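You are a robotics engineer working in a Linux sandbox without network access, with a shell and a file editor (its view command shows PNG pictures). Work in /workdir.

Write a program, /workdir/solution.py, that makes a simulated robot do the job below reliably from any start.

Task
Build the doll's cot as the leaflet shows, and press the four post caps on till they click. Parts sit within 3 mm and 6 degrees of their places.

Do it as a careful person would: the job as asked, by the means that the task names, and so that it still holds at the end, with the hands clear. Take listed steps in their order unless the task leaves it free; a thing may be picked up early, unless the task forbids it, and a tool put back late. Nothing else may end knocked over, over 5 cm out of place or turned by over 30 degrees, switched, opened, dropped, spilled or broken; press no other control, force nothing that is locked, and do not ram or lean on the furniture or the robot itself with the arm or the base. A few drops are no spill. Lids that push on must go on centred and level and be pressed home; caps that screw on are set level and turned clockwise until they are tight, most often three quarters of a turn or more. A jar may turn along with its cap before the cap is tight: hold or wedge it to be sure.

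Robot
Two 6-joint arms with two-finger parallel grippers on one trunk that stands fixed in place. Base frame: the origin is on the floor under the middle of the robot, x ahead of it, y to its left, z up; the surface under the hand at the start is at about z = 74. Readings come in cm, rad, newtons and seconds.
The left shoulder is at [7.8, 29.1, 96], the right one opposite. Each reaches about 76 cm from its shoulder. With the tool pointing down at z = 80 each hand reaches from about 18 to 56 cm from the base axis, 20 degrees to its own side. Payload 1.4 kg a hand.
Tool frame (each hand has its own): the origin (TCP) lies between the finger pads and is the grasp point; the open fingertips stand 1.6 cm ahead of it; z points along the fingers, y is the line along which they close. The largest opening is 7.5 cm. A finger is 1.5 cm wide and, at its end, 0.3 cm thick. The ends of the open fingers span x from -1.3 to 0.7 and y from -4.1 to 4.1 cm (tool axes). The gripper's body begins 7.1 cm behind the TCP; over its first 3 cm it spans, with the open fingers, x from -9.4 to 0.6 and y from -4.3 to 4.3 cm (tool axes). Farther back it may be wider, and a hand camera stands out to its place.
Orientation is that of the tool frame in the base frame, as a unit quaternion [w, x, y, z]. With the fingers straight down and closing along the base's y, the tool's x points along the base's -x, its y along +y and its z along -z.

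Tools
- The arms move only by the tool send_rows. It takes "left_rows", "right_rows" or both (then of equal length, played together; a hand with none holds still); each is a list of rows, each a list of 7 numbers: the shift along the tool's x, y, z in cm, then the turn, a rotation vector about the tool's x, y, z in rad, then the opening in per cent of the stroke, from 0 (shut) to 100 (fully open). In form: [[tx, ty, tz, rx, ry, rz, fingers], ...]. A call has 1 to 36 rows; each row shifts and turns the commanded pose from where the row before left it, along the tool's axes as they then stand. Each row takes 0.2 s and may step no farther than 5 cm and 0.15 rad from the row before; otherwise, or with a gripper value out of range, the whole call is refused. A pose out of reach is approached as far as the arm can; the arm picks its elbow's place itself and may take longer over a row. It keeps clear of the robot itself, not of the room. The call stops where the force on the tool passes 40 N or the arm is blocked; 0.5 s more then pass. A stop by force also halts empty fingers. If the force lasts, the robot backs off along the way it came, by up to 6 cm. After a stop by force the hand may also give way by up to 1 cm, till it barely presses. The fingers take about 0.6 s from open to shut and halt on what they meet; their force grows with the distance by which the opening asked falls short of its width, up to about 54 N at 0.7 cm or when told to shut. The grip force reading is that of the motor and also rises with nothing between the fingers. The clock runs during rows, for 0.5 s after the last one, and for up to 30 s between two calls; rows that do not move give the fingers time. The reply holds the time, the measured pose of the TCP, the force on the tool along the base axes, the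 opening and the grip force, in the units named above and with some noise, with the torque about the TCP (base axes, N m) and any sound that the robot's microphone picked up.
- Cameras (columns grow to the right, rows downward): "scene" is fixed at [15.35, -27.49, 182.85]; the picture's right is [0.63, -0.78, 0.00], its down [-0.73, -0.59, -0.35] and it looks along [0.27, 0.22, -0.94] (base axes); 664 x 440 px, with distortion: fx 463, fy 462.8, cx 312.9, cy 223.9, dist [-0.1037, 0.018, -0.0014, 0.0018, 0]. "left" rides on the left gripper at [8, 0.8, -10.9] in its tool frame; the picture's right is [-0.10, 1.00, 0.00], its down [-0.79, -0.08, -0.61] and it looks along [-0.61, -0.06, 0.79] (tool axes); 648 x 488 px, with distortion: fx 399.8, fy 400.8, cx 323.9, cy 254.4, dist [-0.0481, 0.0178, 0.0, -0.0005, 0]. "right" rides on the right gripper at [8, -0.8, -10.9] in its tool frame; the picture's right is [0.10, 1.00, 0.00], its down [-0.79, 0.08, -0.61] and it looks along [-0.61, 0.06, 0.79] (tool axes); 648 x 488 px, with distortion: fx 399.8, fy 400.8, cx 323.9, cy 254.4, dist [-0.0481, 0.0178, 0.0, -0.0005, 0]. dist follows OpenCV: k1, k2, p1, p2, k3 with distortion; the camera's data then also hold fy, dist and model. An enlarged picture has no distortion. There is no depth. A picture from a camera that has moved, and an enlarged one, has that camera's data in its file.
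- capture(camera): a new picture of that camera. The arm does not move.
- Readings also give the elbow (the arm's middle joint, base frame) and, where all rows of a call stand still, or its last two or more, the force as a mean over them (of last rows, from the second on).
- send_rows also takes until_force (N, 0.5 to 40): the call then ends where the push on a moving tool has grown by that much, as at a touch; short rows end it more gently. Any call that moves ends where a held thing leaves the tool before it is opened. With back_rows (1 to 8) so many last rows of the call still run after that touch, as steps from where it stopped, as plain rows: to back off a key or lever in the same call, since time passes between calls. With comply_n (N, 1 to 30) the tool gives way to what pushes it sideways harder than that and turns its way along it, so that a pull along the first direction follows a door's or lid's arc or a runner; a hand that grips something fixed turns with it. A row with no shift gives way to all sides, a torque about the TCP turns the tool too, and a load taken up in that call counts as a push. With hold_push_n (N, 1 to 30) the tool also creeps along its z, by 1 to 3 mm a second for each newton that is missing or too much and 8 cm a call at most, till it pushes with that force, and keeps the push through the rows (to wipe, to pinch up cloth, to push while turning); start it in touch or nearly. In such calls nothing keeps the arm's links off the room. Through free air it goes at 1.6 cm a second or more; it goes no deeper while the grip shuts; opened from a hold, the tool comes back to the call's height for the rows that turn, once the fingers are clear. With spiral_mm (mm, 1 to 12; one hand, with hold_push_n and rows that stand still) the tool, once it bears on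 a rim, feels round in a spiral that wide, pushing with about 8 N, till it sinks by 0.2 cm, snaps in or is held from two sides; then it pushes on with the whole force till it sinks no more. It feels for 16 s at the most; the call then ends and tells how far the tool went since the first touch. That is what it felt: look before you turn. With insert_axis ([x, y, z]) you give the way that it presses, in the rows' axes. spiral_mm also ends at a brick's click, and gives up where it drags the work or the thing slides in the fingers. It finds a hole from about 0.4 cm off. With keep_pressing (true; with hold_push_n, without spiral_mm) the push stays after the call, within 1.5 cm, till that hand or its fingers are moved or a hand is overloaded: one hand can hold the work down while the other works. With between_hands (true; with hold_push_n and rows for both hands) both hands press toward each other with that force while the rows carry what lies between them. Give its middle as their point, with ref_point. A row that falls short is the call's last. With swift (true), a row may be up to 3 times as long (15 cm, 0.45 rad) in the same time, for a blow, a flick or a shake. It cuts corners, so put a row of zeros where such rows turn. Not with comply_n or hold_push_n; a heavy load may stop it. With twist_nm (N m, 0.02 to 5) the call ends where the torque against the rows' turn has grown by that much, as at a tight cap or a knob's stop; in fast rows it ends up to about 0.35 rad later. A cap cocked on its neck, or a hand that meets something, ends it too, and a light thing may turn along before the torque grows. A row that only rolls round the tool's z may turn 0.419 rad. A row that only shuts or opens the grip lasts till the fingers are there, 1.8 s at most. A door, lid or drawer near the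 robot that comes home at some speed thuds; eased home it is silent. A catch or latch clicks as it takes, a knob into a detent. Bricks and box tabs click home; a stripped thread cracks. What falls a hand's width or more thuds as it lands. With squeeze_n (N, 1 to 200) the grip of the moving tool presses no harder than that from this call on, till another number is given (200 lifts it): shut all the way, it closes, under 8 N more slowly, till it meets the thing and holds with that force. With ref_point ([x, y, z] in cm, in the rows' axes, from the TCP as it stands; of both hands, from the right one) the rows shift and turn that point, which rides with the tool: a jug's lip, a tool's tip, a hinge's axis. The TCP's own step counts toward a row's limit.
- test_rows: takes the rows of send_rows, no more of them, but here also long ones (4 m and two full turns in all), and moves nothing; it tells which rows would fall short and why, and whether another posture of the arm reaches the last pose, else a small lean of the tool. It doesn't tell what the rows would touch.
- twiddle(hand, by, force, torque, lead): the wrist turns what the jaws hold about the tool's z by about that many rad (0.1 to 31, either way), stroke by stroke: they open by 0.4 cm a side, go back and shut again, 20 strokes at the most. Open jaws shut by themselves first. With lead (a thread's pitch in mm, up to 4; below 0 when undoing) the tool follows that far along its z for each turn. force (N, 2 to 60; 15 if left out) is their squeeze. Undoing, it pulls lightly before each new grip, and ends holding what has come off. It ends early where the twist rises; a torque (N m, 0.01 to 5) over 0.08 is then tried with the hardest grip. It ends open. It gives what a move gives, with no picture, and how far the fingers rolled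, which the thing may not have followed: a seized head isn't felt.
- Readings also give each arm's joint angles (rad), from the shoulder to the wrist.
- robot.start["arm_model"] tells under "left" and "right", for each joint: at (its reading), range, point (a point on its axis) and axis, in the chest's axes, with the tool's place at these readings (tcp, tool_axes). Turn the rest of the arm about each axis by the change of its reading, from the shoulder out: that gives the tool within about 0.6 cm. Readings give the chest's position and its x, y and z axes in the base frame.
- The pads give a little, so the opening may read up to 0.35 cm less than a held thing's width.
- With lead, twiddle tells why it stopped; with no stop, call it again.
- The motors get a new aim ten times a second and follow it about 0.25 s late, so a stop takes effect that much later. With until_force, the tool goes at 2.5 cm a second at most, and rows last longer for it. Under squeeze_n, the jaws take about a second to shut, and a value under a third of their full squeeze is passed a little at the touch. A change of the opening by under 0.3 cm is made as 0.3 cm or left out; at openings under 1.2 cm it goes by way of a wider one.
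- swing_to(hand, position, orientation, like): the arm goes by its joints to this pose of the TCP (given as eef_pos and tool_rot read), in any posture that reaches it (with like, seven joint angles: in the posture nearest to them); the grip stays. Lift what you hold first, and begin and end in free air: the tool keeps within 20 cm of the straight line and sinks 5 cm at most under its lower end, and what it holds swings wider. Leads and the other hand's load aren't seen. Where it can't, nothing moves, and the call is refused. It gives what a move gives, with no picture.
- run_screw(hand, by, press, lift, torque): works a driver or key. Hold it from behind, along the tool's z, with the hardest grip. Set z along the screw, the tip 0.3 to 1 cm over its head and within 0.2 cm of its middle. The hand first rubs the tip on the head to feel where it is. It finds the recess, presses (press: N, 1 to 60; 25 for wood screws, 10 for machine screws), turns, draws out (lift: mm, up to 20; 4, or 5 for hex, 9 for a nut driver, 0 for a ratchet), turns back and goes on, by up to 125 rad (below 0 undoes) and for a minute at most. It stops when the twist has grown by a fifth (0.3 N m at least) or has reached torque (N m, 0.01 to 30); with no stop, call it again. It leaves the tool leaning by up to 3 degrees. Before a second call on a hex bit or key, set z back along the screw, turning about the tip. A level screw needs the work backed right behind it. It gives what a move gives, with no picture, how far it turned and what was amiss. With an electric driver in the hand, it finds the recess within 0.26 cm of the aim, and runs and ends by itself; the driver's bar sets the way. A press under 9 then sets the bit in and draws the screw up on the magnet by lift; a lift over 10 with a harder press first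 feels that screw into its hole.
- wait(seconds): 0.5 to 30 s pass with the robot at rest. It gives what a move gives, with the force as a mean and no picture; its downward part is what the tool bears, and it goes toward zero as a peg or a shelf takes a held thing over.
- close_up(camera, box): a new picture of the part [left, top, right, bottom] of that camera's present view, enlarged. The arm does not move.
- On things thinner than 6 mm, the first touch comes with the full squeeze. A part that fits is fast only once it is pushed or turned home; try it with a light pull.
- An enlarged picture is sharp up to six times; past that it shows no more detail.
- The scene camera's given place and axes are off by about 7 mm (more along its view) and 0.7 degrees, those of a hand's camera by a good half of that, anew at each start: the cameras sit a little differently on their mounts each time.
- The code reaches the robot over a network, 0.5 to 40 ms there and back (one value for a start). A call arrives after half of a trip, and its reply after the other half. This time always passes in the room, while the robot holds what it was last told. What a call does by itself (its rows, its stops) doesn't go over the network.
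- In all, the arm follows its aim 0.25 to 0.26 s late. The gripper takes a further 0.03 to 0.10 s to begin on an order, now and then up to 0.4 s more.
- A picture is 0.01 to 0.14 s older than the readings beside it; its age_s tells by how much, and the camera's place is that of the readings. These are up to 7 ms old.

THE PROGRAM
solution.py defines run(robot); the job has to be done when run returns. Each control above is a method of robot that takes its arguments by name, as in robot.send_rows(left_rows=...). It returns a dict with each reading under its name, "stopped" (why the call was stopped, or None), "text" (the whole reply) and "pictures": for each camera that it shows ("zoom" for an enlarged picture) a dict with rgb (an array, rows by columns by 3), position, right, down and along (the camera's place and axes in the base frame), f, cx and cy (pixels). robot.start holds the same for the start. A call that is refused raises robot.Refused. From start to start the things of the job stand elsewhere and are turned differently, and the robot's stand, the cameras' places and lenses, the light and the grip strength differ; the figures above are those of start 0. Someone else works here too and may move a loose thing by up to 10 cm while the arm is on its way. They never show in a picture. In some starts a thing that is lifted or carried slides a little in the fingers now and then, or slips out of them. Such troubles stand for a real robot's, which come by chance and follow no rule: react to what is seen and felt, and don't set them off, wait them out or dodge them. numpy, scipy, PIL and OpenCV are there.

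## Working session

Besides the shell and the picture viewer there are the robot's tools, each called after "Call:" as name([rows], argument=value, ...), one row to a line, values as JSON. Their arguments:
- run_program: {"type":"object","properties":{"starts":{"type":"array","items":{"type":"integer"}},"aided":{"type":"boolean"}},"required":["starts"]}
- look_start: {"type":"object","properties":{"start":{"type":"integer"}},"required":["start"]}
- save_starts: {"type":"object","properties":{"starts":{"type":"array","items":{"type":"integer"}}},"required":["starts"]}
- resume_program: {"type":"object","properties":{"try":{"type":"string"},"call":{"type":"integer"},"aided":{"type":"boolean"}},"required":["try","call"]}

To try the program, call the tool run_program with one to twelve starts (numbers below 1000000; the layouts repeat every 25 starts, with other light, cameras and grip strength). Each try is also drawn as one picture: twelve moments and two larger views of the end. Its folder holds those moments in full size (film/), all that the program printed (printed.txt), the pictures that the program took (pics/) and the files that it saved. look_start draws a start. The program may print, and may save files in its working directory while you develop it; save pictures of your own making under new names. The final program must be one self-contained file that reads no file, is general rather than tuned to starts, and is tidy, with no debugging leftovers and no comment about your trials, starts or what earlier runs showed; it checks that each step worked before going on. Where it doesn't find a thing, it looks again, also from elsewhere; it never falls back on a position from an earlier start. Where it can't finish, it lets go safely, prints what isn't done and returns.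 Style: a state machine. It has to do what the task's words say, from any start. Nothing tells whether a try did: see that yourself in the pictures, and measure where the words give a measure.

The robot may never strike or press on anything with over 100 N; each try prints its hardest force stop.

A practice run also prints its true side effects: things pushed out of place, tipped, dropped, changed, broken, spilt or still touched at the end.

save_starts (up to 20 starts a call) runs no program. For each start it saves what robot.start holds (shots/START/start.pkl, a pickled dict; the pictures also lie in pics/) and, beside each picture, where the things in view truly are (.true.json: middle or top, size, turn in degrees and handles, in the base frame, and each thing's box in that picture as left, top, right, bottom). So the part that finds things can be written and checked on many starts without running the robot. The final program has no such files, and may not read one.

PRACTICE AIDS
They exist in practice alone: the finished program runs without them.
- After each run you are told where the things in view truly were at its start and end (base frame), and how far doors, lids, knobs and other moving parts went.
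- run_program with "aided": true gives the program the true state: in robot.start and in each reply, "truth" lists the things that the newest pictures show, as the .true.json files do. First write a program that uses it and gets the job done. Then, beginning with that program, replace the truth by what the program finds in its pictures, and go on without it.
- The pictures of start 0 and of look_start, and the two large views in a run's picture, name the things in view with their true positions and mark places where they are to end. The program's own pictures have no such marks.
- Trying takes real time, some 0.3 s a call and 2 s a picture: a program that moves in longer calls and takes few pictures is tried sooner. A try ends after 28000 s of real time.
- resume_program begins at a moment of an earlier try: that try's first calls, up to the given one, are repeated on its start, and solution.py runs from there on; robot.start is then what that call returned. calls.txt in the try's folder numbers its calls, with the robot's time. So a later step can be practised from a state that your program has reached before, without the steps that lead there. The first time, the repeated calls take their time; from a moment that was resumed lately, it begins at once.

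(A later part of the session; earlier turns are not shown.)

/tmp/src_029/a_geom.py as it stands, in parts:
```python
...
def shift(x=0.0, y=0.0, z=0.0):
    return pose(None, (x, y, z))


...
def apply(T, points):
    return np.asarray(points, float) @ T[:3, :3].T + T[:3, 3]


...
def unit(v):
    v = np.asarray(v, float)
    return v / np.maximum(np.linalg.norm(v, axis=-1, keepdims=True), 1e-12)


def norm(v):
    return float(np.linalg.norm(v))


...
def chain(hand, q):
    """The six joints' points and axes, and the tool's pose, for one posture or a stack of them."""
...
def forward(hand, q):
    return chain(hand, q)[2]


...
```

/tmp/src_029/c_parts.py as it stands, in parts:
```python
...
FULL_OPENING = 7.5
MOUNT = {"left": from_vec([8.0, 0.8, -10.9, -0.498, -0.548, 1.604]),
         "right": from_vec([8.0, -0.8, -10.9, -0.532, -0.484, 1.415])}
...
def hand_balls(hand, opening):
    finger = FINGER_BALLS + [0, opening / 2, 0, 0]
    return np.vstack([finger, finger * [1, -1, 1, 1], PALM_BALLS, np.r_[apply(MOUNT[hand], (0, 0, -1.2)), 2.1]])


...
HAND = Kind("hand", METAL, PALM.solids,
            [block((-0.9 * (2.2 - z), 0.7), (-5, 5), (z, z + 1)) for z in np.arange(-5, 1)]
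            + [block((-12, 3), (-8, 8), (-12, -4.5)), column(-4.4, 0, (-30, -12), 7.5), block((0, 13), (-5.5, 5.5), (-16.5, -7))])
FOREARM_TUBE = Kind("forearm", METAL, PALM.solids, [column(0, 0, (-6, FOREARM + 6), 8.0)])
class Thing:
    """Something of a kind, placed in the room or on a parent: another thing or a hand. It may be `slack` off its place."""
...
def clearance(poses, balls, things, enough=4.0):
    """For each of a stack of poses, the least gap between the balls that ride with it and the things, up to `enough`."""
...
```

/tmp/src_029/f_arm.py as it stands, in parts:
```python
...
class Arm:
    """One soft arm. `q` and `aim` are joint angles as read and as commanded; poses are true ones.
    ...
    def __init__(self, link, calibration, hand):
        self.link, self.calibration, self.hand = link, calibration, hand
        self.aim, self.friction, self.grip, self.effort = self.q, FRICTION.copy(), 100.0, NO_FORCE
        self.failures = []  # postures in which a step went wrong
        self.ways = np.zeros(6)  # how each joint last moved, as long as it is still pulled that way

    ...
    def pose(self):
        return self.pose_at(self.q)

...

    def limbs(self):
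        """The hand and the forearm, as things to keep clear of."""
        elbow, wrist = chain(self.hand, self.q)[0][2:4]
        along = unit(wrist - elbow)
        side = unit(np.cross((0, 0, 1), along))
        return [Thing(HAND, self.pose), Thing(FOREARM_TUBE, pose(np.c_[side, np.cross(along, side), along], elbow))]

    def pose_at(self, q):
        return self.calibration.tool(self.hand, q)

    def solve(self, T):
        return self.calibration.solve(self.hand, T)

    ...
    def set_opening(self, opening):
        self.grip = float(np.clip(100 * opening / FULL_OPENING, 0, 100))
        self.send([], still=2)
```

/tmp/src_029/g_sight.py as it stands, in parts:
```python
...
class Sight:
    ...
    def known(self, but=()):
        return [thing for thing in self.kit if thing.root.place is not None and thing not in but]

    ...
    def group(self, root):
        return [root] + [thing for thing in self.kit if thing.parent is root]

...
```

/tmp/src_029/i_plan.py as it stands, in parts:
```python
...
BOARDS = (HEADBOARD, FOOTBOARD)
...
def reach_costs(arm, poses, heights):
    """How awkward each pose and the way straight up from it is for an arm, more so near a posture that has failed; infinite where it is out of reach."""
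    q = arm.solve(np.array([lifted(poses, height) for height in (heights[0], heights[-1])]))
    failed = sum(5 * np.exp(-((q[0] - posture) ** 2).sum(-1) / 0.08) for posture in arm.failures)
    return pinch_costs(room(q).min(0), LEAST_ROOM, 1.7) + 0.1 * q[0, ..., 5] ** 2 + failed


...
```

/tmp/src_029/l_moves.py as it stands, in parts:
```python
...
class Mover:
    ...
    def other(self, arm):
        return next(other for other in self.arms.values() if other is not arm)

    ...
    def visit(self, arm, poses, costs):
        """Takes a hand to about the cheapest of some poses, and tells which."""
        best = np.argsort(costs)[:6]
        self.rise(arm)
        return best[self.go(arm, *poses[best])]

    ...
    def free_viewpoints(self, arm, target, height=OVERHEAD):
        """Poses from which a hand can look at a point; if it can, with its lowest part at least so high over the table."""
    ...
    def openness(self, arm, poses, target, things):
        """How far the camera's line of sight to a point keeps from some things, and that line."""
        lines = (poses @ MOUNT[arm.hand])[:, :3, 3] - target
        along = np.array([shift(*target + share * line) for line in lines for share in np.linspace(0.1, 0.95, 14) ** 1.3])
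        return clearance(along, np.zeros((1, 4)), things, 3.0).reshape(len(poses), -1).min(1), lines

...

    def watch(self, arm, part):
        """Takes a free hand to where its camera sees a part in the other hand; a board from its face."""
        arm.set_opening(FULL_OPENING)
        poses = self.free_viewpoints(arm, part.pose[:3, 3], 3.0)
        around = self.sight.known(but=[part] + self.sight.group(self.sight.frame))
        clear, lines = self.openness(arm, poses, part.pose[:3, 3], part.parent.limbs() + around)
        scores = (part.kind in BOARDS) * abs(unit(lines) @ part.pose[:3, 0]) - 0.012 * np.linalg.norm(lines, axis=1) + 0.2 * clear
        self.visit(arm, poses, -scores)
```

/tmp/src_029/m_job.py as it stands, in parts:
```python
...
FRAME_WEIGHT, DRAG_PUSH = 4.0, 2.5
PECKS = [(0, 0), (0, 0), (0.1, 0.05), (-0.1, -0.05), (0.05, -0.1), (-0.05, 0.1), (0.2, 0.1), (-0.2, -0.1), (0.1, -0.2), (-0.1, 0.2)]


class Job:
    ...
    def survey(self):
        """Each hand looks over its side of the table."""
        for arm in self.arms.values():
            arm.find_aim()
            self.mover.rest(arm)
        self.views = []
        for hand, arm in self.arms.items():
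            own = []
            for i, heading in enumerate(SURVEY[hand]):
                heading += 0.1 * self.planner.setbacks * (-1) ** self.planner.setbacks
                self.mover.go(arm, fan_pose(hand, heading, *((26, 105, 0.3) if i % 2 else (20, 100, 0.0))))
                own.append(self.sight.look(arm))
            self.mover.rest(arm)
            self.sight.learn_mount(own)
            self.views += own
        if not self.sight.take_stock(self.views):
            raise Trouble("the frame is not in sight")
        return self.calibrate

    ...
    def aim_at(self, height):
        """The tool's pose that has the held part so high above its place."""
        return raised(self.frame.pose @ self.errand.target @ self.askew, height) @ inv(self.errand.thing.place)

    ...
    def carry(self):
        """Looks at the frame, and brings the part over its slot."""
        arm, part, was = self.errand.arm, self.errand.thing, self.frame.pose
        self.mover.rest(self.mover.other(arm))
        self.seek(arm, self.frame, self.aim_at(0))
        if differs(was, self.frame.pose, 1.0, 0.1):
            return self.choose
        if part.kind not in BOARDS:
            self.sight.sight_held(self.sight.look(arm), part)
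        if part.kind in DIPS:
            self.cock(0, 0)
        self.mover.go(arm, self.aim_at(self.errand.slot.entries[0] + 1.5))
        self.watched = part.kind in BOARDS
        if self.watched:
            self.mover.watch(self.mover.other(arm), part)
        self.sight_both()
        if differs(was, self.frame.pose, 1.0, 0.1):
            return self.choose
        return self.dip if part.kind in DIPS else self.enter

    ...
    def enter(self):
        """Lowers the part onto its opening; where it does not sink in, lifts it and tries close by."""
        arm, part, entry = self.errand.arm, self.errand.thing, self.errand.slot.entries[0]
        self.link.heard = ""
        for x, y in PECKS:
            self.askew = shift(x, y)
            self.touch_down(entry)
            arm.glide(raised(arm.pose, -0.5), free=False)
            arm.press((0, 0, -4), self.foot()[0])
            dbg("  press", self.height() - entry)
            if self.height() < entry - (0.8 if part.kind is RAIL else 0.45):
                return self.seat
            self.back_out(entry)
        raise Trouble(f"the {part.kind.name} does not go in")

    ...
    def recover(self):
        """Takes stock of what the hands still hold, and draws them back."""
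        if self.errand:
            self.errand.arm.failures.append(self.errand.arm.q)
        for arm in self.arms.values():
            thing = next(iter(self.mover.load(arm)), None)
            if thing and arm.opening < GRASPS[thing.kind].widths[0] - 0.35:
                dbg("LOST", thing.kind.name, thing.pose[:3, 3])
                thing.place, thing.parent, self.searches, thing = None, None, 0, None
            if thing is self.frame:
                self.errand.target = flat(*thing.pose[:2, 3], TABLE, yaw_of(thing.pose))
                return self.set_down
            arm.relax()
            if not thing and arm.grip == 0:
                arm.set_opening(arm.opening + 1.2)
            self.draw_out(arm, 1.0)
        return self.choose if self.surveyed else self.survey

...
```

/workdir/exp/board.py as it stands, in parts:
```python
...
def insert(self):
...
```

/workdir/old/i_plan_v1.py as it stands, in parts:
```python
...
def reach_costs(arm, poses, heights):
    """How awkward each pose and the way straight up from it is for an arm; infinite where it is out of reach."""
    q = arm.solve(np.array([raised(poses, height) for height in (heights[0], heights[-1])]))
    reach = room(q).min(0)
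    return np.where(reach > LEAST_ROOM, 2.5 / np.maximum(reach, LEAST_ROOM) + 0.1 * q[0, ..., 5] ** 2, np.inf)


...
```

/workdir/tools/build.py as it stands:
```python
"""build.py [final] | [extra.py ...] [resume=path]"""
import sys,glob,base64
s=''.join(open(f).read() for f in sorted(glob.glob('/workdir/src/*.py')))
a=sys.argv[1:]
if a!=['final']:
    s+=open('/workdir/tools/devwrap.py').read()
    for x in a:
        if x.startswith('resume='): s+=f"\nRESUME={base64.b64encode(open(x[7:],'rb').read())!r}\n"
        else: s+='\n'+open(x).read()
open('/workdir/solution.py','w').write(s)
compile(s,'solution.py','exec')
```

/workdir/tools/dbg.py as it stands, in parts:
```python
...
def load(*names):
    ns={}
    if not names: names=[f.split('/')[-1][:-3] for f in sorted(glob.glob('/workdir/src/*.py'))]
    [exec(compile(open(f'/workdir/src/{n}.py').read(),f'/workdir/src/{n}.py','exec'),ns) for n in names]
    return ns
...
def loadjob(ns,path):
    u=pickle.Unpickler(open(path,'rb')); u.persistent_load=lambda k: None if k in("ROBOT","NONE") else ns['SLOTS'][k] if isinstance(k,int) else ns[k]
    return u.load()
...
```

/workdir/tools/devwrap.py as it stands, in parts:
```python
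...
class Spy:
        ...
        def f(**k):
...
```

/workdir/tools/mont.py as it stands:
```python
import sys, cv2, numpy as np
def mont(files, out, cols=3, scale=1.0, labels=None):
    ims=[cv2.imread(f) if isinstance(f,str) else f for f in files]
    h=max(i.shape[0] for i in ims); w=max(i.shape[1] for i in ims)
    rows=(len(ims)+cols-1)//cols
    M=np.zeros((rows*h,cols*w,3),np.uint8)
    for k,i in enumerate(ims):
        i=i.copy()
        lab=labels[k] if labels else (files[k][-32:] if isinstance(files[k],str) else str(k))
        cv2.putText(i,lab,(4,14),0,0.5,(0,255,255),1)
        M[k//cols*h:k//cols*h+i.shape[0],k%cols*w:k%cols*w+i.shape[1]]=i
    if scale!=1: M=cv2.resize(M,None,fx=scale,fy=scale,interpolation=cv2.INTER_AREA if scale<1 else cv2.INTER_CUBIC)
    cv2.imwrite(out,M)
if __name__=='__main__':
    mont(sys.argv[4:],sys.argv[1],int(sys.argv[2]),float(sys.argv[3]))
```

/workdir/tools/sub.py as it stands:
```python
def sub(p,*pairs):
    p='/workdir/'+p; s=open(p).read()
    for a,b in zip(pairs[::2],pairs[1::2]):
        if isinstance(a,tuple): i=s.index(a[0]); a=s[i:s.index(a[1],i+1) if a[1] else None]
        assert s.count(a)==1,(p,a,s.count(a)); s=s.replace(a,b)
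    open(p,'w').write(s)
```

```bash
cd /workdir && sed -n 1,119p src/c_parts.py; cat exp/all.py; cat tools/pt.sh; cat tools/dry.py 2>/dev/null | head -120
```

```text
# ---------------------------------------------------------------- the kit

TABLE = 74.0
BOTH = (-1, 1)
POST_X, POST_Y, POST_TOP, PIN_TOP, RAIL_TOP = 11.9, 6.4, 13.5, 16.0, 5.0
HOLES_X = (-6.9, -2.3, 2.3, 6.9)
TENON = 1.2


def block(xs, ys, zs, rounding=0.0):
    """The room that a piece takes: its middle, its half sizes, and a radius round its upright edges."""
    spans = np.array([xs, ys, zs], float)
    return np.r_[spans.mean(1), abs(spans[:, 1] - spans[:, 0]) / 2, rounding]


def column(x, y, zs, radius):
    return block((x, x), (y, y), zs, radius)


class Kind:
    """A sort of thing: how it looks and the room it takes. Its origin is under its middle."""

    def __init__(self, name, material, solids, blocks, symmetry=math.pi):
        self.name, self.material, self.body, self.symmetry = name, material, Body(solids), symmetry
        self.blocks = np.array(blocks)
        self.half = abs(self.body.corners).max(0)[:2]
        self.height = self.body.corners[:, 2].max()


def frame_kind():
    solids, blocks = [], []
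    for s in BOTH:
        side, end = ((-10.9, 10.9), (s * 5.3, s * 7.5), (3, RAIL_TOP)), ((s * 10.8, s * 13), (-5.4, 5.4), (3, RAIL_TOP))
        solids += [box(*side, WOOD), box(*end, WOOD), box((-10.9, 10.9), (s * 4.3, s * 5.3), (3, 3.8), WOOD)]
        blocks += [block(*side), block(*end), block((-10.9, 10.9), (s * 4.3, s * 5.3), (3, 4.5))]
    for sx, sy in itertools.product(BOTH, BOTH):
        x, y, wide = sx * POST_X, sy * POST_Y, (sx * 10.8, sx * 13)
        solids += [box(wide, (sy * 5.3, sy * 7.5), (0, RAIL_TOP), WOOD),
                   box(wide, (sy * 5.83, sy * 7.5), (RAIL_TOP, POST_TOP), WOOD),
                   round_solid(x, y, [(0.4, POST_TOP), (0.4, PIN_TOP - 0.15), (0.25, PIN_TOP)], WOOD)]
        solids += [box((x + k * 0.37, x + k * 1.1), (sy * 5.3, sy * 5.83), (RAIL_TOP, POST_TOP), WOOD) for k in BOTH]
        solids += [box((sx * a, sx * b), (sy * 4.3, sy * 5.3), (3.8, 4.5), WOOD) for a, b in ((1.87, 4.93), (8.67, 10.8))]
        solids += [hole(sx * h, y, RAIL_TOP, 0.4) for h in HOLES_X[2:]]
        blocks += [block(wide, (sy * 5.3, sy * 7.5), (0, POST_TOP)), column(x, y, (POST_TOP, PIN_TOP), 0.4)]
    return Kind("frame", WOOD, solids, blocks)


def board_kind(name, material, side, top):
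    def height(y):
        return top - (top - side) * (y / 5.75) ** 2

    outline = [(-5.75, 0), (5.75, 0)] + [(y, height(y)) for y in np.linspace(-5.75, 5.75, 13)]
    blocks = [block((-0.3, 0.3), (-y, y), (0, height(y - 1.0))) for y in (5.75, 4.4, 2.6)]
    return Kind(name, material, [Solid([(0.3 * s, y, z) for s in BOTH for y, z in outline], material)], blocks)


def plain_kind(name, material, x, y, height, extra=()):
    spans = (-x, x), (-y, y), (0, height)
    return Kind(name, material, [box(*spans, material), *extra], [block(*spans)])


FRAME = frame_kind()
PLOT = plain_kind("plot", WOOD, 13.0, 7.5, PIN_TOP)
SLAT = plain_kind("slat", BLUE, 1.8, 5.2, 1.0)
RAIL = plain_kind("top rail", WOOD, 13.0, 1.1, 1.4, [hole(x, 0, 1.4, 0.42) for x in (-POST_X, *HOLES_X, POST_X)])
HEADBOARD = board_kind("headboard", PINK, 7.85, 10.8)
FOOTBOARD = board_kind("footboard", GREEN, 6.05, 7.85)
SPINDLE = Kind("spindle", WHITE,
               [round_solid(0, 0, profile, WHITE, pitch=0.2) for profile in
                ([(0.25, 0), (0.4, 0.15), (0.4, TENON)], [(0.62, TENON), (0.62, 9.65)], [(0.4, 9.65), (0.4, 10.55), (0.25, 10.7)])],
               [column(0, 0, (0, 10.7), 0.62)], symmetry=0.0)
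CAP = Kind("post cap", YELLOW, [round_solid(0, 0, [(1.15, 0), (1.15, 1.52), (0.93, 2.09), (0.41, 2.4)], YELLOW, pitch=0.15)],
           [column(0, 0, (0, 2.4), 1.15)], symmetry=0.0)
STAND = plain_kind("spindle stand", BROWN, 4.69, 8.91, 2.5)
RACK = plain_kind("board rack", BROWN, 6.0, 4.0, 2.6)
SHEET = [apply(turn(y=0.53), (x, y, z)) for x in (0, 0.3) for y in (-21, 21) for z in (0.2, 30)]
LEAFLET = Kind("leaflet", WHITE, [Solid(SHEET, WHITE)],
               [block((0.586 * z - 0.3, 16), (-21, 21), (z, z + 2)) for z in range(0, 26, 2)], symmetry=2 * math.pi)
STAND_PLACES = [shift(x, y, 1.3) for x in (-2.5, 2.5) for y in (-6.75, -2.25, 2.25, 6.75)]
RACK_PLACES = {HEADBOARD: shift(-3.8, 0, 0.8), FOOTBOARD: shift(3.8, 0, 0.8)}

# ---------------------------------------------------------------- the hand

FULL_OPENING = 7.5
MOUNT = {"left": from_vec([8.0, 0.8, -10.9, -0.498, -0.548, 1.604]),
         "right": from_vec([8.0, -0.8, -10.9, -0.532, -0.484, 1.415])}
# Sections of a finger: z, front x, back x, and outer and inner y from the pad's face.
FINGER_SECTIONS = np.array([(1.6, 0.45, -0.34, 0.22, 0.0), (1.5, 0.62, -0.75, 0.265, 0.0), (-1.04, 0.55, -2.82, 0.766, 0.056),
                            (-4.2, 0.62, -5.86, 2.01, 0.31), (-7.1, 0.62, -9.4, 2.4, 0.45)])


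HEEL = ((-5.6, -4.7), (-6.5, -5.3), (-7.4, -5.8), (-8.3, -6.2))  # where the back of a finger juts out beyond those sections


def finger_body(side):
    rings = [[(x, side * y, z) for x in (front, back) for y in (outer, inner)] for z, front, back, outer, inner in FINGER_SECTIONS]
    return [Solid(rings[i] + rings[i + 1], METAL, drawn=i < 3, pitch=0.12) for i in range(4)]


FINGERS = {side: Body(finger_body(side)) for side in BOTH}
PALM = Body([box((-9.4, 0.6), (-4.3, 4.3), (-10, -6.4), METAL, drawn=False)])


def hand_scene(mount, opening):
    """The fingers and the palm as their own camera sees them."""
    tool = inv(mount)
    return [(FINGERS[side], tool @ shift(y=side * opening / 2)) for side in BOTH] + [(PALM, tool)]


def finger_balls():
    """Balls (x, y, z, radius) that fill the finger on the +y side of a shut hand."""
    balls, z = [], 1.48
    while z > -7:
        front, back, outer, inner = (np.interp(-z, -FINGER_SECTIONS[:, 0], FINGER_SECTIONS[:, k]) for k in range(1, 5))
        radius = (outer - inner) / 2
        pitch = max(0.5, 1.3 * radius)
        balls += [(x, inner + radius, z, radius) for x in np.linspace(front - radius, back + radius, 1 + int((front - back) / pitch))]
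END = lambda job: print("filled", len(job.planner.filled), CALLS, PICS, round(time.process_time()-T0))
cd /workdir
A=($@); [ $# = 0 ] && A=($(seq 0 23))
E=(); O=(); for i in ${!A[@]}; do [ $((i%2)) = 0 ] && E+=(${A[$i]}) || O+=(${A[$i]}); done
(OMP_NUM_THREADS=1 python3 tools/${T:-plantest}.py ${E[@]} > /tmp/pa.txt 2>&1 & OMP_NUM_THREADS=1 python3 tools/${T:-plantest}.py ${O[@]} > /tmp/pb.txt 2>&1; wait); cat /tmp/pa.txt /tmp/pb.txt | sort -s -n
"""dry run: perfect arms, things where believed; checks routes, reach, visibility"""
import sys,time,traceback; sys.path.insert(0,'/workdir/tools')
from dbg import *
ns=load(); globals().update(ns)
L=pickle.load(open('/workdir/layouts.pk','rb'))
START=pickle.load(open('/workdir/shots/0/start.pkl','rb'))
ns['dbg']=lambda *a:None; ns['truth_error']=lambda *a:None
OUT=[]; ns['print']=lambda *a: OUT.append('{'+' '.join(map(str,a))+'}')
ns['FRICTION'][:]=0; ns['STIFFNESS'][:]=1e9
PIC=Picture(START['pictures']['right'])
Arm.q=property(lambda s:s._q if hasattr(s,'_q') else inverse(s.hand,rest_pose(s.hand)))
Arm.opening=property(lambda s:getattr(s,'_o',7.5))
Arm.find_aim=lambda s:None
ROWS=[0,0]
def send(self,aims,still=0):
    aims=np.reshape(aims,(-1,6)); job=JOB[0]; ROWS[0]+=len(aims)+still; ROWS[1]+=1
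    if len(aims):
        if room(aims).min()<0.0: OUT.append(f'<reach {STATE[0]} {room(aims).min():.1f}>')
        if STATE[0] not in('survey',):
          e=job.errand; P=self.pose_at(aims)
          g=clearance(P,hand_balls(self.hand,self.opening),[t for t in job.sight.known(but=job.mover.load(self)) if not(e and t is e.thing and STATE[0] in('drag','grip','hand_over'))]).min()
          if g<0.1: OUT.append(f'<gap {STATE[0]} {g:.1f}>')
        self._q=self.aim=aims[-1]
    w=job.errand.width if job.errand else 0
    self._o=max(self.grip*.075,w if self.grip==0 else 0)
Arm.send=send
def press(self,f,p,rows=3): JOB[0].link.heard+='snap'; self.send([self.solve(raised(self.pose,-0.35 if STATE[0]!='seat' else 0))])
Arm.press=press
Sight.look=lambda s,arm: View(s.calibration,arm.hand,arm.q,arm.opening,PIC)
class F: hits=colour=count=100; share=1; x=np.zeros(6); good=lambda *a:True
def count(view,group,rest):
    sc=view.scene(group+rest); n=0
    for i in range(len(group)):
        o=Outline(PIC,sc,i,most=300); n+=(~o.faint).sum()
    return n
def sf(s,view,wide=False):
    n=count(view,[s.frame]+[t for t in s.kit if t.kind is RAIL and t.parent is s.frame],s.known(but=[s.frame]))
    if wide and n<100: OUT.append(f'<frame {STATE[0]} {n}>')
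    return F if n>=50 else None
def sl(s,view,root,wide=True):
    g=s.group(root); n=count(view,g,s.known(but=g))
    if n<40: OUT.append(f'<loose {root.kind.name} {STATE[0]} {n}>')
    return F if n>=30 else None
def sh(s,view,part):
    n=count(view,[part],s.known(but=[part]))
    if n<35: OUT.append(f'<held {part.kind.name} {STATE[0]} {n}>')
    return F if n>=25 else None
def fp(s,view,part,askew=False):
    n=count(view,[part],s.known(but=[part]))
    if n<25: OUT.append(f'<placed {part.kind.name} {n}>')
    f=F(); f.count=n; f.good=lambda *a:n>=25
    return f
Sight.sight_frame,Sight.sight_loose,Sight.sight_held,Sight.fit_placed=sf,sl,sh,fp
Sight.take_stock=lambda s,v:True
Calibration.learn_touch=lambda *a:None
JOB=[None]; STATE=['']
class R: start=dict(START,t=0); Refused=KeyError
for s in map(int,sys.argv[1:]):
    t0=time.time(); JOB[0]=job=Job(R); OUT.clear(); ROWS[:]=0,0
    for t,p in zip(job.sight.kit,L[s]): t.place=p
    job.calibration.put_frame(job.frame.place,np.ones(3)*.1)
    job.views=[job.sight.look(a) for a in job.arms.values()]
    state=job.calibrate
    try:
      while state:
        STATE[0]=state.__name__
        if STATE[0] in('drag','set_down','hand_over'): OUT.append(STATE[0][:4]+':'+job.errand.thing.kind.name[-4:])
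        if STATE[0]=="go_on": OUT.append(job.errand.thing.kind.name[-1])
        state=job.step(state)
    except Exception: OUT.append(traceback.format_exc()[-600:])
    o=[x for i,x in enumerate(OUT) if i==0 or x!=OUT[i-1] or len(x)==1]
    print(f"{s}:",' '.join(o),ROWS,f"{time.time()-t0:.0f}s",flush=True)
```

```bash
cd /workdir && for d in 027_start103 027_start110; do python3 tools/brief.py runs/$d | tail -7 | cut -c1-330; grep -n -B8 -A3 "LOST" runs/$d/log.txt | cut -c1-170; done; python3 - <<'E'
import os
for d in ('027_start103','027_start110'):
    print([f for f in os.listdir('/workdir/runs/'+d) if not f.startswith('state_')])
E
```

```text
1022 r ost cap p0.30 c4.0 desc(0.6,0.2,0.2). P-0.26... P-0.27... P-1.19 H-0.00 H-0.11 H-0.19 snap H-0.35 ok n68 s0.79 z0.02 T(-5.0,0.0,6.9,0)
1105 r ost cap p0.68 c4.7.. P-1.06 H-0.00 H-0.10 snap H-0.32 ok n71 s0.79 z0.03 T(5.0,-0.1,6.9,0)
1147 r ost cap p0.00 c2.8 desc(0.7,-0.3,0.1). P-1.14 H-0.03 H-0.10 snap H-0.26 ok n52 s0.88 z-0.11 T(-4.9,0.0,6.9,0) ok n56 s0.91 z-0.10 T(-4.9,0.0,6.9,0) !1186 the post cap sits askew!
1188 r ost cap p0.30 c5.5... P1.14. P1.22.. thud thud, thud !1272 the right arm stopped in row 2 (right hand): the held thing le! thud, thud, thud !1273 t cap [ 38.266 -40.284  86.836]! SEARCH1276 SEARCH1296
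1312 r ost cap p0.15 c4.2 !1330 the frame is gone! SEARCH1332 !1338 the right arm stopped in row 9 (right hand): the held thing le! !1339 t cap [ 33.307 -20.819  96.229]! SEARCH1341
1343 r ost cap p0.75 c5.3 none280 none281 none282 !1350 the post cap is gone! SEARCH1352 SEARCH1371
1388 r ost cap p0.45 c4.6 none299 none300 none301 !1395 the post cap is gone! SEARCH1397 SEARCH1416 !1432 there is no way to go on! SEARCH1434 !1451 there is no way to go on! SEARCH1453 !1469 there is no way to go on! SEARCH1471 !1488 there is no way to go on! END 1489
843-[1271 p255 83s] HEARD thud
844-[1271 p255 83s] TEXT ['heard: thud']
845-[1272 p255 83s] HEARD thud, thud
846-[1272 p255 83s] TEXT ['heard: thud, thud']
847-[1272 p255 83s] TROUBLE the right arm stopped in row 2 (right hand): the held thing left the tool; the commanded pose is now the measured one
848-[1272 p255 83s] == recover
849-[1273 p255 83s] HEARD thud, thud, thud
850-[1273 p255 83s] TEXT ['heard: thud, thud, thud']
851:[1273 p255 83s] LOST post cap [ 38.266 -40.284  86.836]
852-[1276 p255 83s] == choose
853-[1276 p255 83s] == search
854-[1280 p256 83s] frame in 256 right 662 0.88 0.78 0.66 x=0.9 [ 43.956 -26.051   1.575]
--
886-[1330 p276 100s] == recover
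887-[1332 p276 100s] == choose
888-[1332 p276 100s] == search
889-[1334 p277 103s] frame in 277 right None [ 43.96  -26.052   1.577]
890-[1336 p278 106s] frame in 278 right None [ 43.96  -26.052   1.577]
891-[1337 p278 106s] STOPPED stopped in row 9 (right hand): the held thing left the tool; the commanded pose is now the measured one
892-[1338 p278 106s] TROUBLE the right arm stopped in row 9 (right hand): the held thing left the tool; the commanded pose is now the measured one
893-[1338 p278 106s] == recover
894:[1339 p278 106s] LOST post cap [ 33.307 -20.819  96.229]
895-[1341 p278 106s] == choose
896-[1341 p278 106s] == search
897-[1343 p279 109s] frame in 279 right 807 0.80 0.71 0.38 x=1.1 [ 42.341 -10.135   1.734]
812 r op rail p0.45 c2.2. P-1.82 H-0.04 ok n169 s0.97 z-0.03 T(0.1,-0.1,0.0,0)
851 r op rail p0.30 c2.1.. P-1.74 H0.02 ok n171 s0.96 z0.00 T(0.1,-0.0,0.0,0)
892 r ost cap p0.75 c4.8 thud, thud !911 the right arm stopped in row 10 (right hand): the held thing l! !912 t cap [43.903  7.838 92.035]! SEARCH914 SEARCH932
953 r ost cap p0.45 c4.1
958 l ost cap p0.75 c6.7 none203... P-1.05 H0.03 snap H-0.12 ok n55 s0.95 z-0.03 T(0.1,-0.1,0.0,0)
1011 l ost cap p0.30 c3.5 desc(0.4,-0.4,0.6)... P-0.30.. P-0.31... P-1.25 H-0.14 snap H-0.26 ok n56 s0.89 z-0.07 T(5.0,0.0,6.9,0)
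1099 r ost cap p0.30 c3.4. P-0.93 H0.14 H0.10 snap H-0.02 ok n68 s0.79 z-0.00 T(-5.0,-0.0,6.9,0) !1138 there is no way to go on! SEARCH1140 !1158 there is no way to go on! SEARCH1160 !1179 there is no way to go on! SEARCH1181 !1200 there is no way to go on! SEARCH1202 !1220 there is no way to go on! SEARCH1222 !1241 there is no 
607-[905 p181 71s] == carry right post cap [ 35. -15.] to [11.9 -6.4 14.9] pitch 0.75 at [0.  0.  1.8] cost 4.8
608-[908 p182 71s] frame in 182 right 889 0.97 0.91 0.89 x=1.4 [38.354  0.569  1.306]
609-[909 p183 71s]   held in 183 n=67 0.87 0.87 0.79 x=0.4 [-0.009  0.016 -0.029 -0.001 -0.     0.001] ERR (array([-7.22,  1.19,  7.33]), 0)
610-[910 p183 71s] STOPPED stopped in row 10 (right hand): the held thing left the tool; the commanded pose is now the measured one
611-[910 p183 71s] HEARD thud, thud
612-[910 p183 71s] TEXT ['heard: thud, thud']
613-[911 p183 71s] TROUBLE the right arm stopped in row 10 (right hand): the held thing left the tool; the commanded pose is now the measured one
614-[911 p183 71s] == recover
615:[912 p183 71s] LOST post cap [43.903  7.838 92.035]
616-[914 p183 71s] == choose
617-[914 p183 71s] == search
618-[917 p184 72s] frame in 184 left 723 0.92 0.91 0.81 x=1.9 [38.368  0.569  1.305]
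['log.txt', 'film', 'calls.txt', 'solution.py', 'views.pk', 'printed.txt', 'pics', 'film.png']
['log.txt', 'film', 'calls.txt', 'solution.py', 'views.pk', 'printed.txt', 'pics', 'film.png']
```

```bash
cd /workdir && cat > /tmp/v3.py <<'E'
import sys; sys.path.insert(0,'tools')
from dbg import *
ns=load(); globals().update({k:v for k,v in ns.items() if not k.startswith('__')})
for f in ['runs/029_start119/state_0256_recover.pk','runs/029_start119/state_0297_recover.pk','runs/029_start119/state_0403_recover.pk','runs/029_start120/state_0382_check.pk']:
    job,_,c=loadjob(ns,f)
    for h,a in job.arms.items():
        p=chain(h,a.q)[0]; T=forward(h,a.q)
        print(h,a.q,'elbow',p[2].round(1),'j4',p[3].round(1),'j5',p[4].round(1),'tcp',T[:3,3].round(1),'z',T[:3,2].round(2),'x',T[:3,0].round(2),'cam',apply(T@MOUNT[h],(0,0,0)).round(1))
    L,R=job.arms['left'],job.arms['right']
    b=hand_balls('left',7.5); P=apply(forward('left',L.q),b[:,:3]); p=chain('right',R.q)[0]; F=np.linspace(p[2],p[3],30)
    D=np.linalg.norm(P[:,None]-F,axis=-1)-b[:,3:]; i,j=np.unravel_index(D.argmin(),D.shape); print('  ',D.min(),b[i],j/29)
E
python3 /tmp/v3.py
```

```text
left [1.083 0.519 1.204 0.82  2.177 0.68 ] elbow [ 13.1  16.7 118.9] j4 [ 24.9  -5.5 121.2] j5 [ 26.8  -9.2 115. ] tcp [ 35.9 -10.9 100.5] z [ 0.72 -0.14 -0.68] x [-0.66  0.15 -0.73] cam [ 22.9  -7.4 102.1]
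right [ 0.135  0.772  0.887  1.261  0.57  -1.361] elbow [ 26.2 -27.3 114.9] j4 [ 50.9 -23.9 118.8] j5 [ 52.5 -23.7 111.5] tcp [ 52.8 -11.9  99.1] z [ 0.    0.85 -0.53] x [ 0.05 -0.53 -0.85] cam [ 54.  -25.3  98. ]
   10.147475601643121 [-8.3 -5.2 -6.2  1. ] 0.41379310344827586
left [1.092 0.502 1.233 0.811 2.183 0.682] elbow [ 12.8  17.  119.1] j4 [ 24.4  -5.4 121.1] j5 [ 26.3  -9.1 114.9] tcp [ 35.4 -10.8 100.5] z [ 0.72 -0.14 -0.68] x [-0.66  0.15 -0.74] cam [ 22.4  -7.2 102. ]
right [ 0.142  0.758  1.111  1.064  0.583 -1.362] elbow [ 25.9 -27.2 115.2] j4 [ 50.9 -23.6 113.7] j5 [ 52.4 -23.4 106.5] tcp [ 52.5 -11.7  93.8] z [-0.01  0.84 -0.54] x [ 0.04 -0.54 -0.84] cam [ 53.7 -25.2  93. ]
   9.257170576592987 [-8.3 -5.2 -6.2  1. ] 0.4482758620689655
left [1.089 0.504 1.23  0.812 2.181 0.681] elbow [ 12.8  16.9 119.1] j4 [ 24.5  -5.3 121.1] j5 [ 26.4  -9.  115. ] tcp [ 35.5 -10.7 100.4] z [ 0.72 -0.14 -0.68] x [-0.66  0.15 -0.74] cam [ 22.5  -7.2 102. ]
right [ 0.138  0.779  1.159  1.009  0.565 -1.372] elbow [ 26.4 -27.2 114.8] j4 [ 51.1 -23.7 111.6] j5 [ 52.6 -23.5 104.3] tcp [ 52.5 -11.7  91.8] z [-0.01  0.85 -0.53] x [ 0.04 -0.52 -0.85] cam [ 53.8 -25.1  90.8]
   9.014590477866973 [-8.3 -5.2 -6.2  1. ] 0.4482758620689655
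left [0.937 0.548 1.205 0.595 1.886 0.319] elbow [ 15.3  17.3 118.5] j4 [ 30.3  -3.  120. ] j5 [ 33.4  -7.2 114.8] tcp [ 41.6 -11.9 100.4] z [ 0.65 -0.36 -0.67] x [-0.59  0.3  -0.75] cam [ 30.1  -4.8 101.7]
right [ 0.021  0.846  1.226  0.661  0.577 -1.   ] elbow [ 27.8 -29.5 113.5] j4 [ 52.1 -29.  107. ] j5 [ 55.1 -29.  100.2] tcp [ 57.5 -17.   88.1] z [ 0.2   0.84 -0.5 ] x [-0.21 -0.46 -0.86] cam [ 54.4 -30.1  86.6]
   11.5307086190392 [-8.3 -5.2 -6.2  1. ] 0.5172413793103449
```

```bash
cd /workdir && cat > /tmp/e1.py <<'E'
import sys; sys.path.insert(0,'tools')
from sub import sub
sub('src/f_arm.py',
'''    def limbs(self):
        """The hand and the forearm, as things to keep clear of."""
        elbow, wrist = chain(self.hand, self.q)[0][2:4]
        along = unit(wrist - elbow)
        side = unit(np.cross((0, 0, 1), along))
        return [Thing(HAND, self.pose), Thing(FOREARM_TUBE, pose(np.c_[side, np.cross(along, side), along], elbow))]
''','''    def limbs(self, q=None):
        """The hand and the forearm, now or in a posture, as things to keep clear of."""
        q = self.q if q is None else q
        elbow, wrist = chain(self.hand, q)[0][2:4]
        along = unit(wrist - elbow)
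        side = unit(np.cross((0, 0, 1), along))
        return [Thing(HAND, self.pose_at(q)), Thing(FOREARM_TUBE, pose(np.c_[side, np.cross(along, side), along], elbow))]

    def shyness(self, q):
        """Costs for postures near those in which a step went wrong."""
        return sum(5 * np.exp(-((q - posture) ** 2).sum(-1) / 0.08) for posture in self.failures)
''',
'''        self.failures = []  # postures in which a step went wrong
''','''        self.failures = []
''')
sub('src/i_plan.py',
'''    """How awkward each pose and the way straight up from it is for an arm, more so near a posture that has failed; infinite where it is out of reach."""
''','''    """How awkward each pose and the way straight up from it is for an arm; infinite where it is out of reach."""
''',
'''    failed = sum(5 * np.exp(-((q[0] - posture) ** 2).sum(-1) / 0.08) for posture in arm.failures)
''','',
'+ 0.1 * q[0, ..., 5] ** 2 + failed','+ 0.1 * q[0, ..., 5] ** 2 + arm.shyness(q[0])')
sub('src/l_moves.py',
('    def watch(self, arm, part):','        self.visit(arm, poses, -scores)\n'),
'''    def watch(self, part, goal):
        """Takes the free hand to where its camera sees a part, a board from its face, and leaves the other room to take it to a pose."""
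        holder, arm = part.parent, self.other(part.parent)
        arm.set_opening(FULL_OPENING)
        poses, balls = self.free_viewpoints(arm, part.pose[:3, 3], 3.0), self.balls(arm)
        around = self.sight.known(but=[part] + self.sight.group(self.sight.frame))
        clear, lines = self.openness(arm, poses, part.pose[:3, 3], holder.limbs() + around)
        costs = 0.012 * np.linalg.norm(lines, axis=1) - 0.2 * clear - (part.kind in BOARDS) * abs(unit(lines) @ part.pose[:3, 0])
        for limbs, apart in zip(zip(holder.limbs(), holder.limbs(holder.solve(goal))), (3.0, 7.0)):
            costs += 0.2 * (apart - clearance(poses, balls, limbs, apart))
        self.visit(arm, poses, costs + 0.2 * arm.shyness(arm.solve(poses)))
''')
sub('src/m_job.py',
'''        if self.watched:
            self.mover.watch(self.mover.other(arm), part)
''','''        if self.watched:
            self.mover.watch(part, self.aim_at(0))
''',
'''            self.mover.watch(self.mover.other(arm), part)
''','''            self.mover.watch(part, self.aim_at(0))
''',
'''        if self.errand:
            self.errand.arm.failures.append(self.errand.arm.q)
        for arm in self.arms.values():
''','''        for arm in self.arms.values():
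            if self.errand and (arm is self.errand.arm or self.watched):
                arm.failures.append(arm.q)
''',
'''        for x, y in PECKS:
            self.askew = shift(x, y)
''','''        for x, y in PECKS * (1 + self.planner.setbacks % 2):
            self.askew = shift(x, y)
''',
'''PECKS = [(0, 0), (0, 0), (0.1, 0.05), (-0.1, -0.05), (0.05, -0.1), (-0.05, 0.1), (0.2, 0.1), (-0.2, -0.1), (0.1, -0.2), (-0.1, 0.2)]
''','''PECKS = 0.05 * np.array([(0, 0), (0, 0), (2, 1), (-2, -1), (1, -2), (-1, 2), (4, 1), (-4, -1), (1, -4), (-1, 4)])
''')
E
cat tools/sub.py; python3 /tmp/e1.py && tail -18 src/l_moves.py
```

```text
def sub(p,*pairs):
    p='/workdir/'+p; s=open(p).read()
    for a,b in zip(pairs[::2],pairs[1::2]):
        if isinstance(a,tuple): i=s.index(a[0]); a=s[i:s.index(a[1],i+1) if a[1] else None]
        assert s.count(a)==1,(p,a,s.count(a)); s=s.replace(a,b)
    open(p,'w').write(s)
        costs += 6 * np.maximum(1.6 - self.openness(arm, poses, target, BODY)[0], 0)
        for _ in range(3):
            best = self.visit(arm, poses, costs)
            yield self.sight.look(arm)
            costs += 3 * np.maximum(1 - np.linalg.norm(postures - postures[best], axis=1) / 0.8, 0)

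    def watch(self, part, goal):
        """Takes the free hand to where its camera sees a part, a board from its face, and leaves the other room to take it to a pose."""
        holder, arm = part.parent, self.other(part.parent)
        arm.set_opening(FULL_OPENING)
        poses, balls = self.free_viewpoints(arm, part.pose[:3, 3], 3.0), self.balls(arm)
        around = self.sight.known(but=[part] + self.sight.group(self.sight.frame))
        clear, lines = self.openness(arm, poses, part.pose[:3, 3], holder.limbs() + around)
        costs = 0.012 * np.linalg.norm(lines, axis=1) - 0.2 * clear - (part.kind in BOARDS) * abs(unit(lines) @ part.pose[:3, 0])
        for limbs, apart in zip(zip(holder.limbs(), holder.limbs(holder.solve(goal))), (3.0, 7.0)):
            costs += 0.2 * (apart - clearance(poses, balls, limbs, apart))
        self.visit(arm, poses, costs + 0.2 * arm.shyness(arm.solve(poses)))
        self.visit(arm, poses, -scores)
```

```bash
cd /workdir && python3 - <<'E'
import sys; sys.path.insert(0,'tools')
from sub import sub
sub('src/l_moves.py','        self.visit(arm, poses, -scores)\n','')
E
cat > /tmp/v4.py <<'E'
import sys; sys.path.insert(0,'tools')
from dbg import *
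ns=load(); globals().update({k:v for k,v in ns.items() if not k.startswith('__')})
Arm.set_opening=lambda s,o:None
for d in sorted(glob.glob('runs/029_start*')):
    for f in sorted(glob.glob(d+'/state_*_dip.pk')):
        job,_,c=loadjob(ns,f)
        part=job.errand.thing
        if part.kind not in BOARDS: continue
        w=job.mover.other(job.errand.arm); h=job.errand.arm; w.failures=[]
        def info(T):
            l=apply(T@MOUNT[w.hand],(0,0,0))-part.pose[:3,3]
            g=[clearance(T,job.mover.balls(w),limbs,12)[0].round(1) for limbs in zip(h.limbs(), h.limbs(h.solve(job.aim_at(0))))]
            return f"face {abs(unit(l)@part.pose[:3,0]):.2f} d {norm(l):.0f} hand {g[0]} fore {g[1]}"
        def visit(arm,poses,costs): print(f[5:24],part.kind.name[:4],'old',info(w.pose),'| new',info(poses[costs.argmin()]))
        job.mover.visit=visit
        job.mover.watch(part,job.aim_at(0))
        if '119' in d: break
E
python3 /tmp/v4.py
```

```text
029_start117/state_ head old face 0.95 d 32 hand 5.8 fore 11.2 | new face 0.95 d 32 hand 5.9 fore 11.0
029_start117/state_ foot old face 0.94 d 32 hand 6.1 fore 7.0 | new face 0.94 d 32 hand 6.0 fore 6.9
029_start119/state_ foot old face 0.93 d 32 hand 6.6 fore 1.1 | new face 0.83 d 39 hand 12.0 fore 9.8
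029_start120/state_ foot old face 0.92 d 32 hand 7.2 fore 4.8 | new face 0.92 d 39 hand 12.0 fore 8.2
029_start120/state_ head old face 0.85 d 32 hand 3.1 fore 4.1 | new face 0.73 d 32 hand 3.2 fore 7.9
029_start122/state_ head old face 0.95 d 32 hand 7.4 fore 12.0 | new face 0.94 d 32 hand 7.0 fore 12.0
029_start122/state_ foot old face 0.64 d 39 hand 4.9 fore 8.9 | new face 0.64 d 39 hand 5.0 fore 9.1
029_start123/state_ head old face 0.92 d 32 hand 4.6 fore 6.4 | new face 0.92 d 39 hand 11.0 fore 12.0
029_start123/state_ foot old face 0.95 d 32 hand 6.2 fore 8.3 | new face 0.95 d 32 hand 6.2 fore 8.2
029_start131/state_ head old face 0.95 d 32 hand 6.3 fore 9.5 | new face 0.95 d 32 hand 6.8 fore 9.5
029_start131/state_ foot old face 0.95 d 32 hand 6.5 fore 6.6 | new face 0.95 d 39 hand 12.0 fore 12.0
029_start135/state_ head old face 0.95 d 32 hand 5.6 fore 10.4 | new face 0.95 d 32 hand 5.8 fore 10.5
029_start135/state_ foot old face 0.94 d 32 hand 5.8 fore 5.7 | new face 0.92 d 32 hand 5.6 fore 8.3
029_start139/state_ foot old face 0.95 d 32 hand 6.3 fore 6.6 | new face 0.95 d 32 hand 6.5 fore 6.8
029_start139/state_ head old face 0.95 d 32 hand 6.3 fore 10.9 | new face 0.95 d 32 hand 6.3 fore 11.0
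```

```bash
cd /workdir && T=dry bash tools/pt.sh 19 20 | cut -c1-300; python3 tools/build.py exp/all.py && rm -rf /tmp/src_030 && cp -r src /tmp/src_030
```

```text
19: t t t d d e e e e e e e e <frame carry 80> l l <frame carry 99> <frame enter 96> p p p p {The cot is built.} [3326, 519] 37s
20: set_:rame t t t d d e e e e e e e e <frame carry 79> l l <frame carry 77> <frame enter 75> p p p p {The cot is built.} [3626, 534] 71s
```

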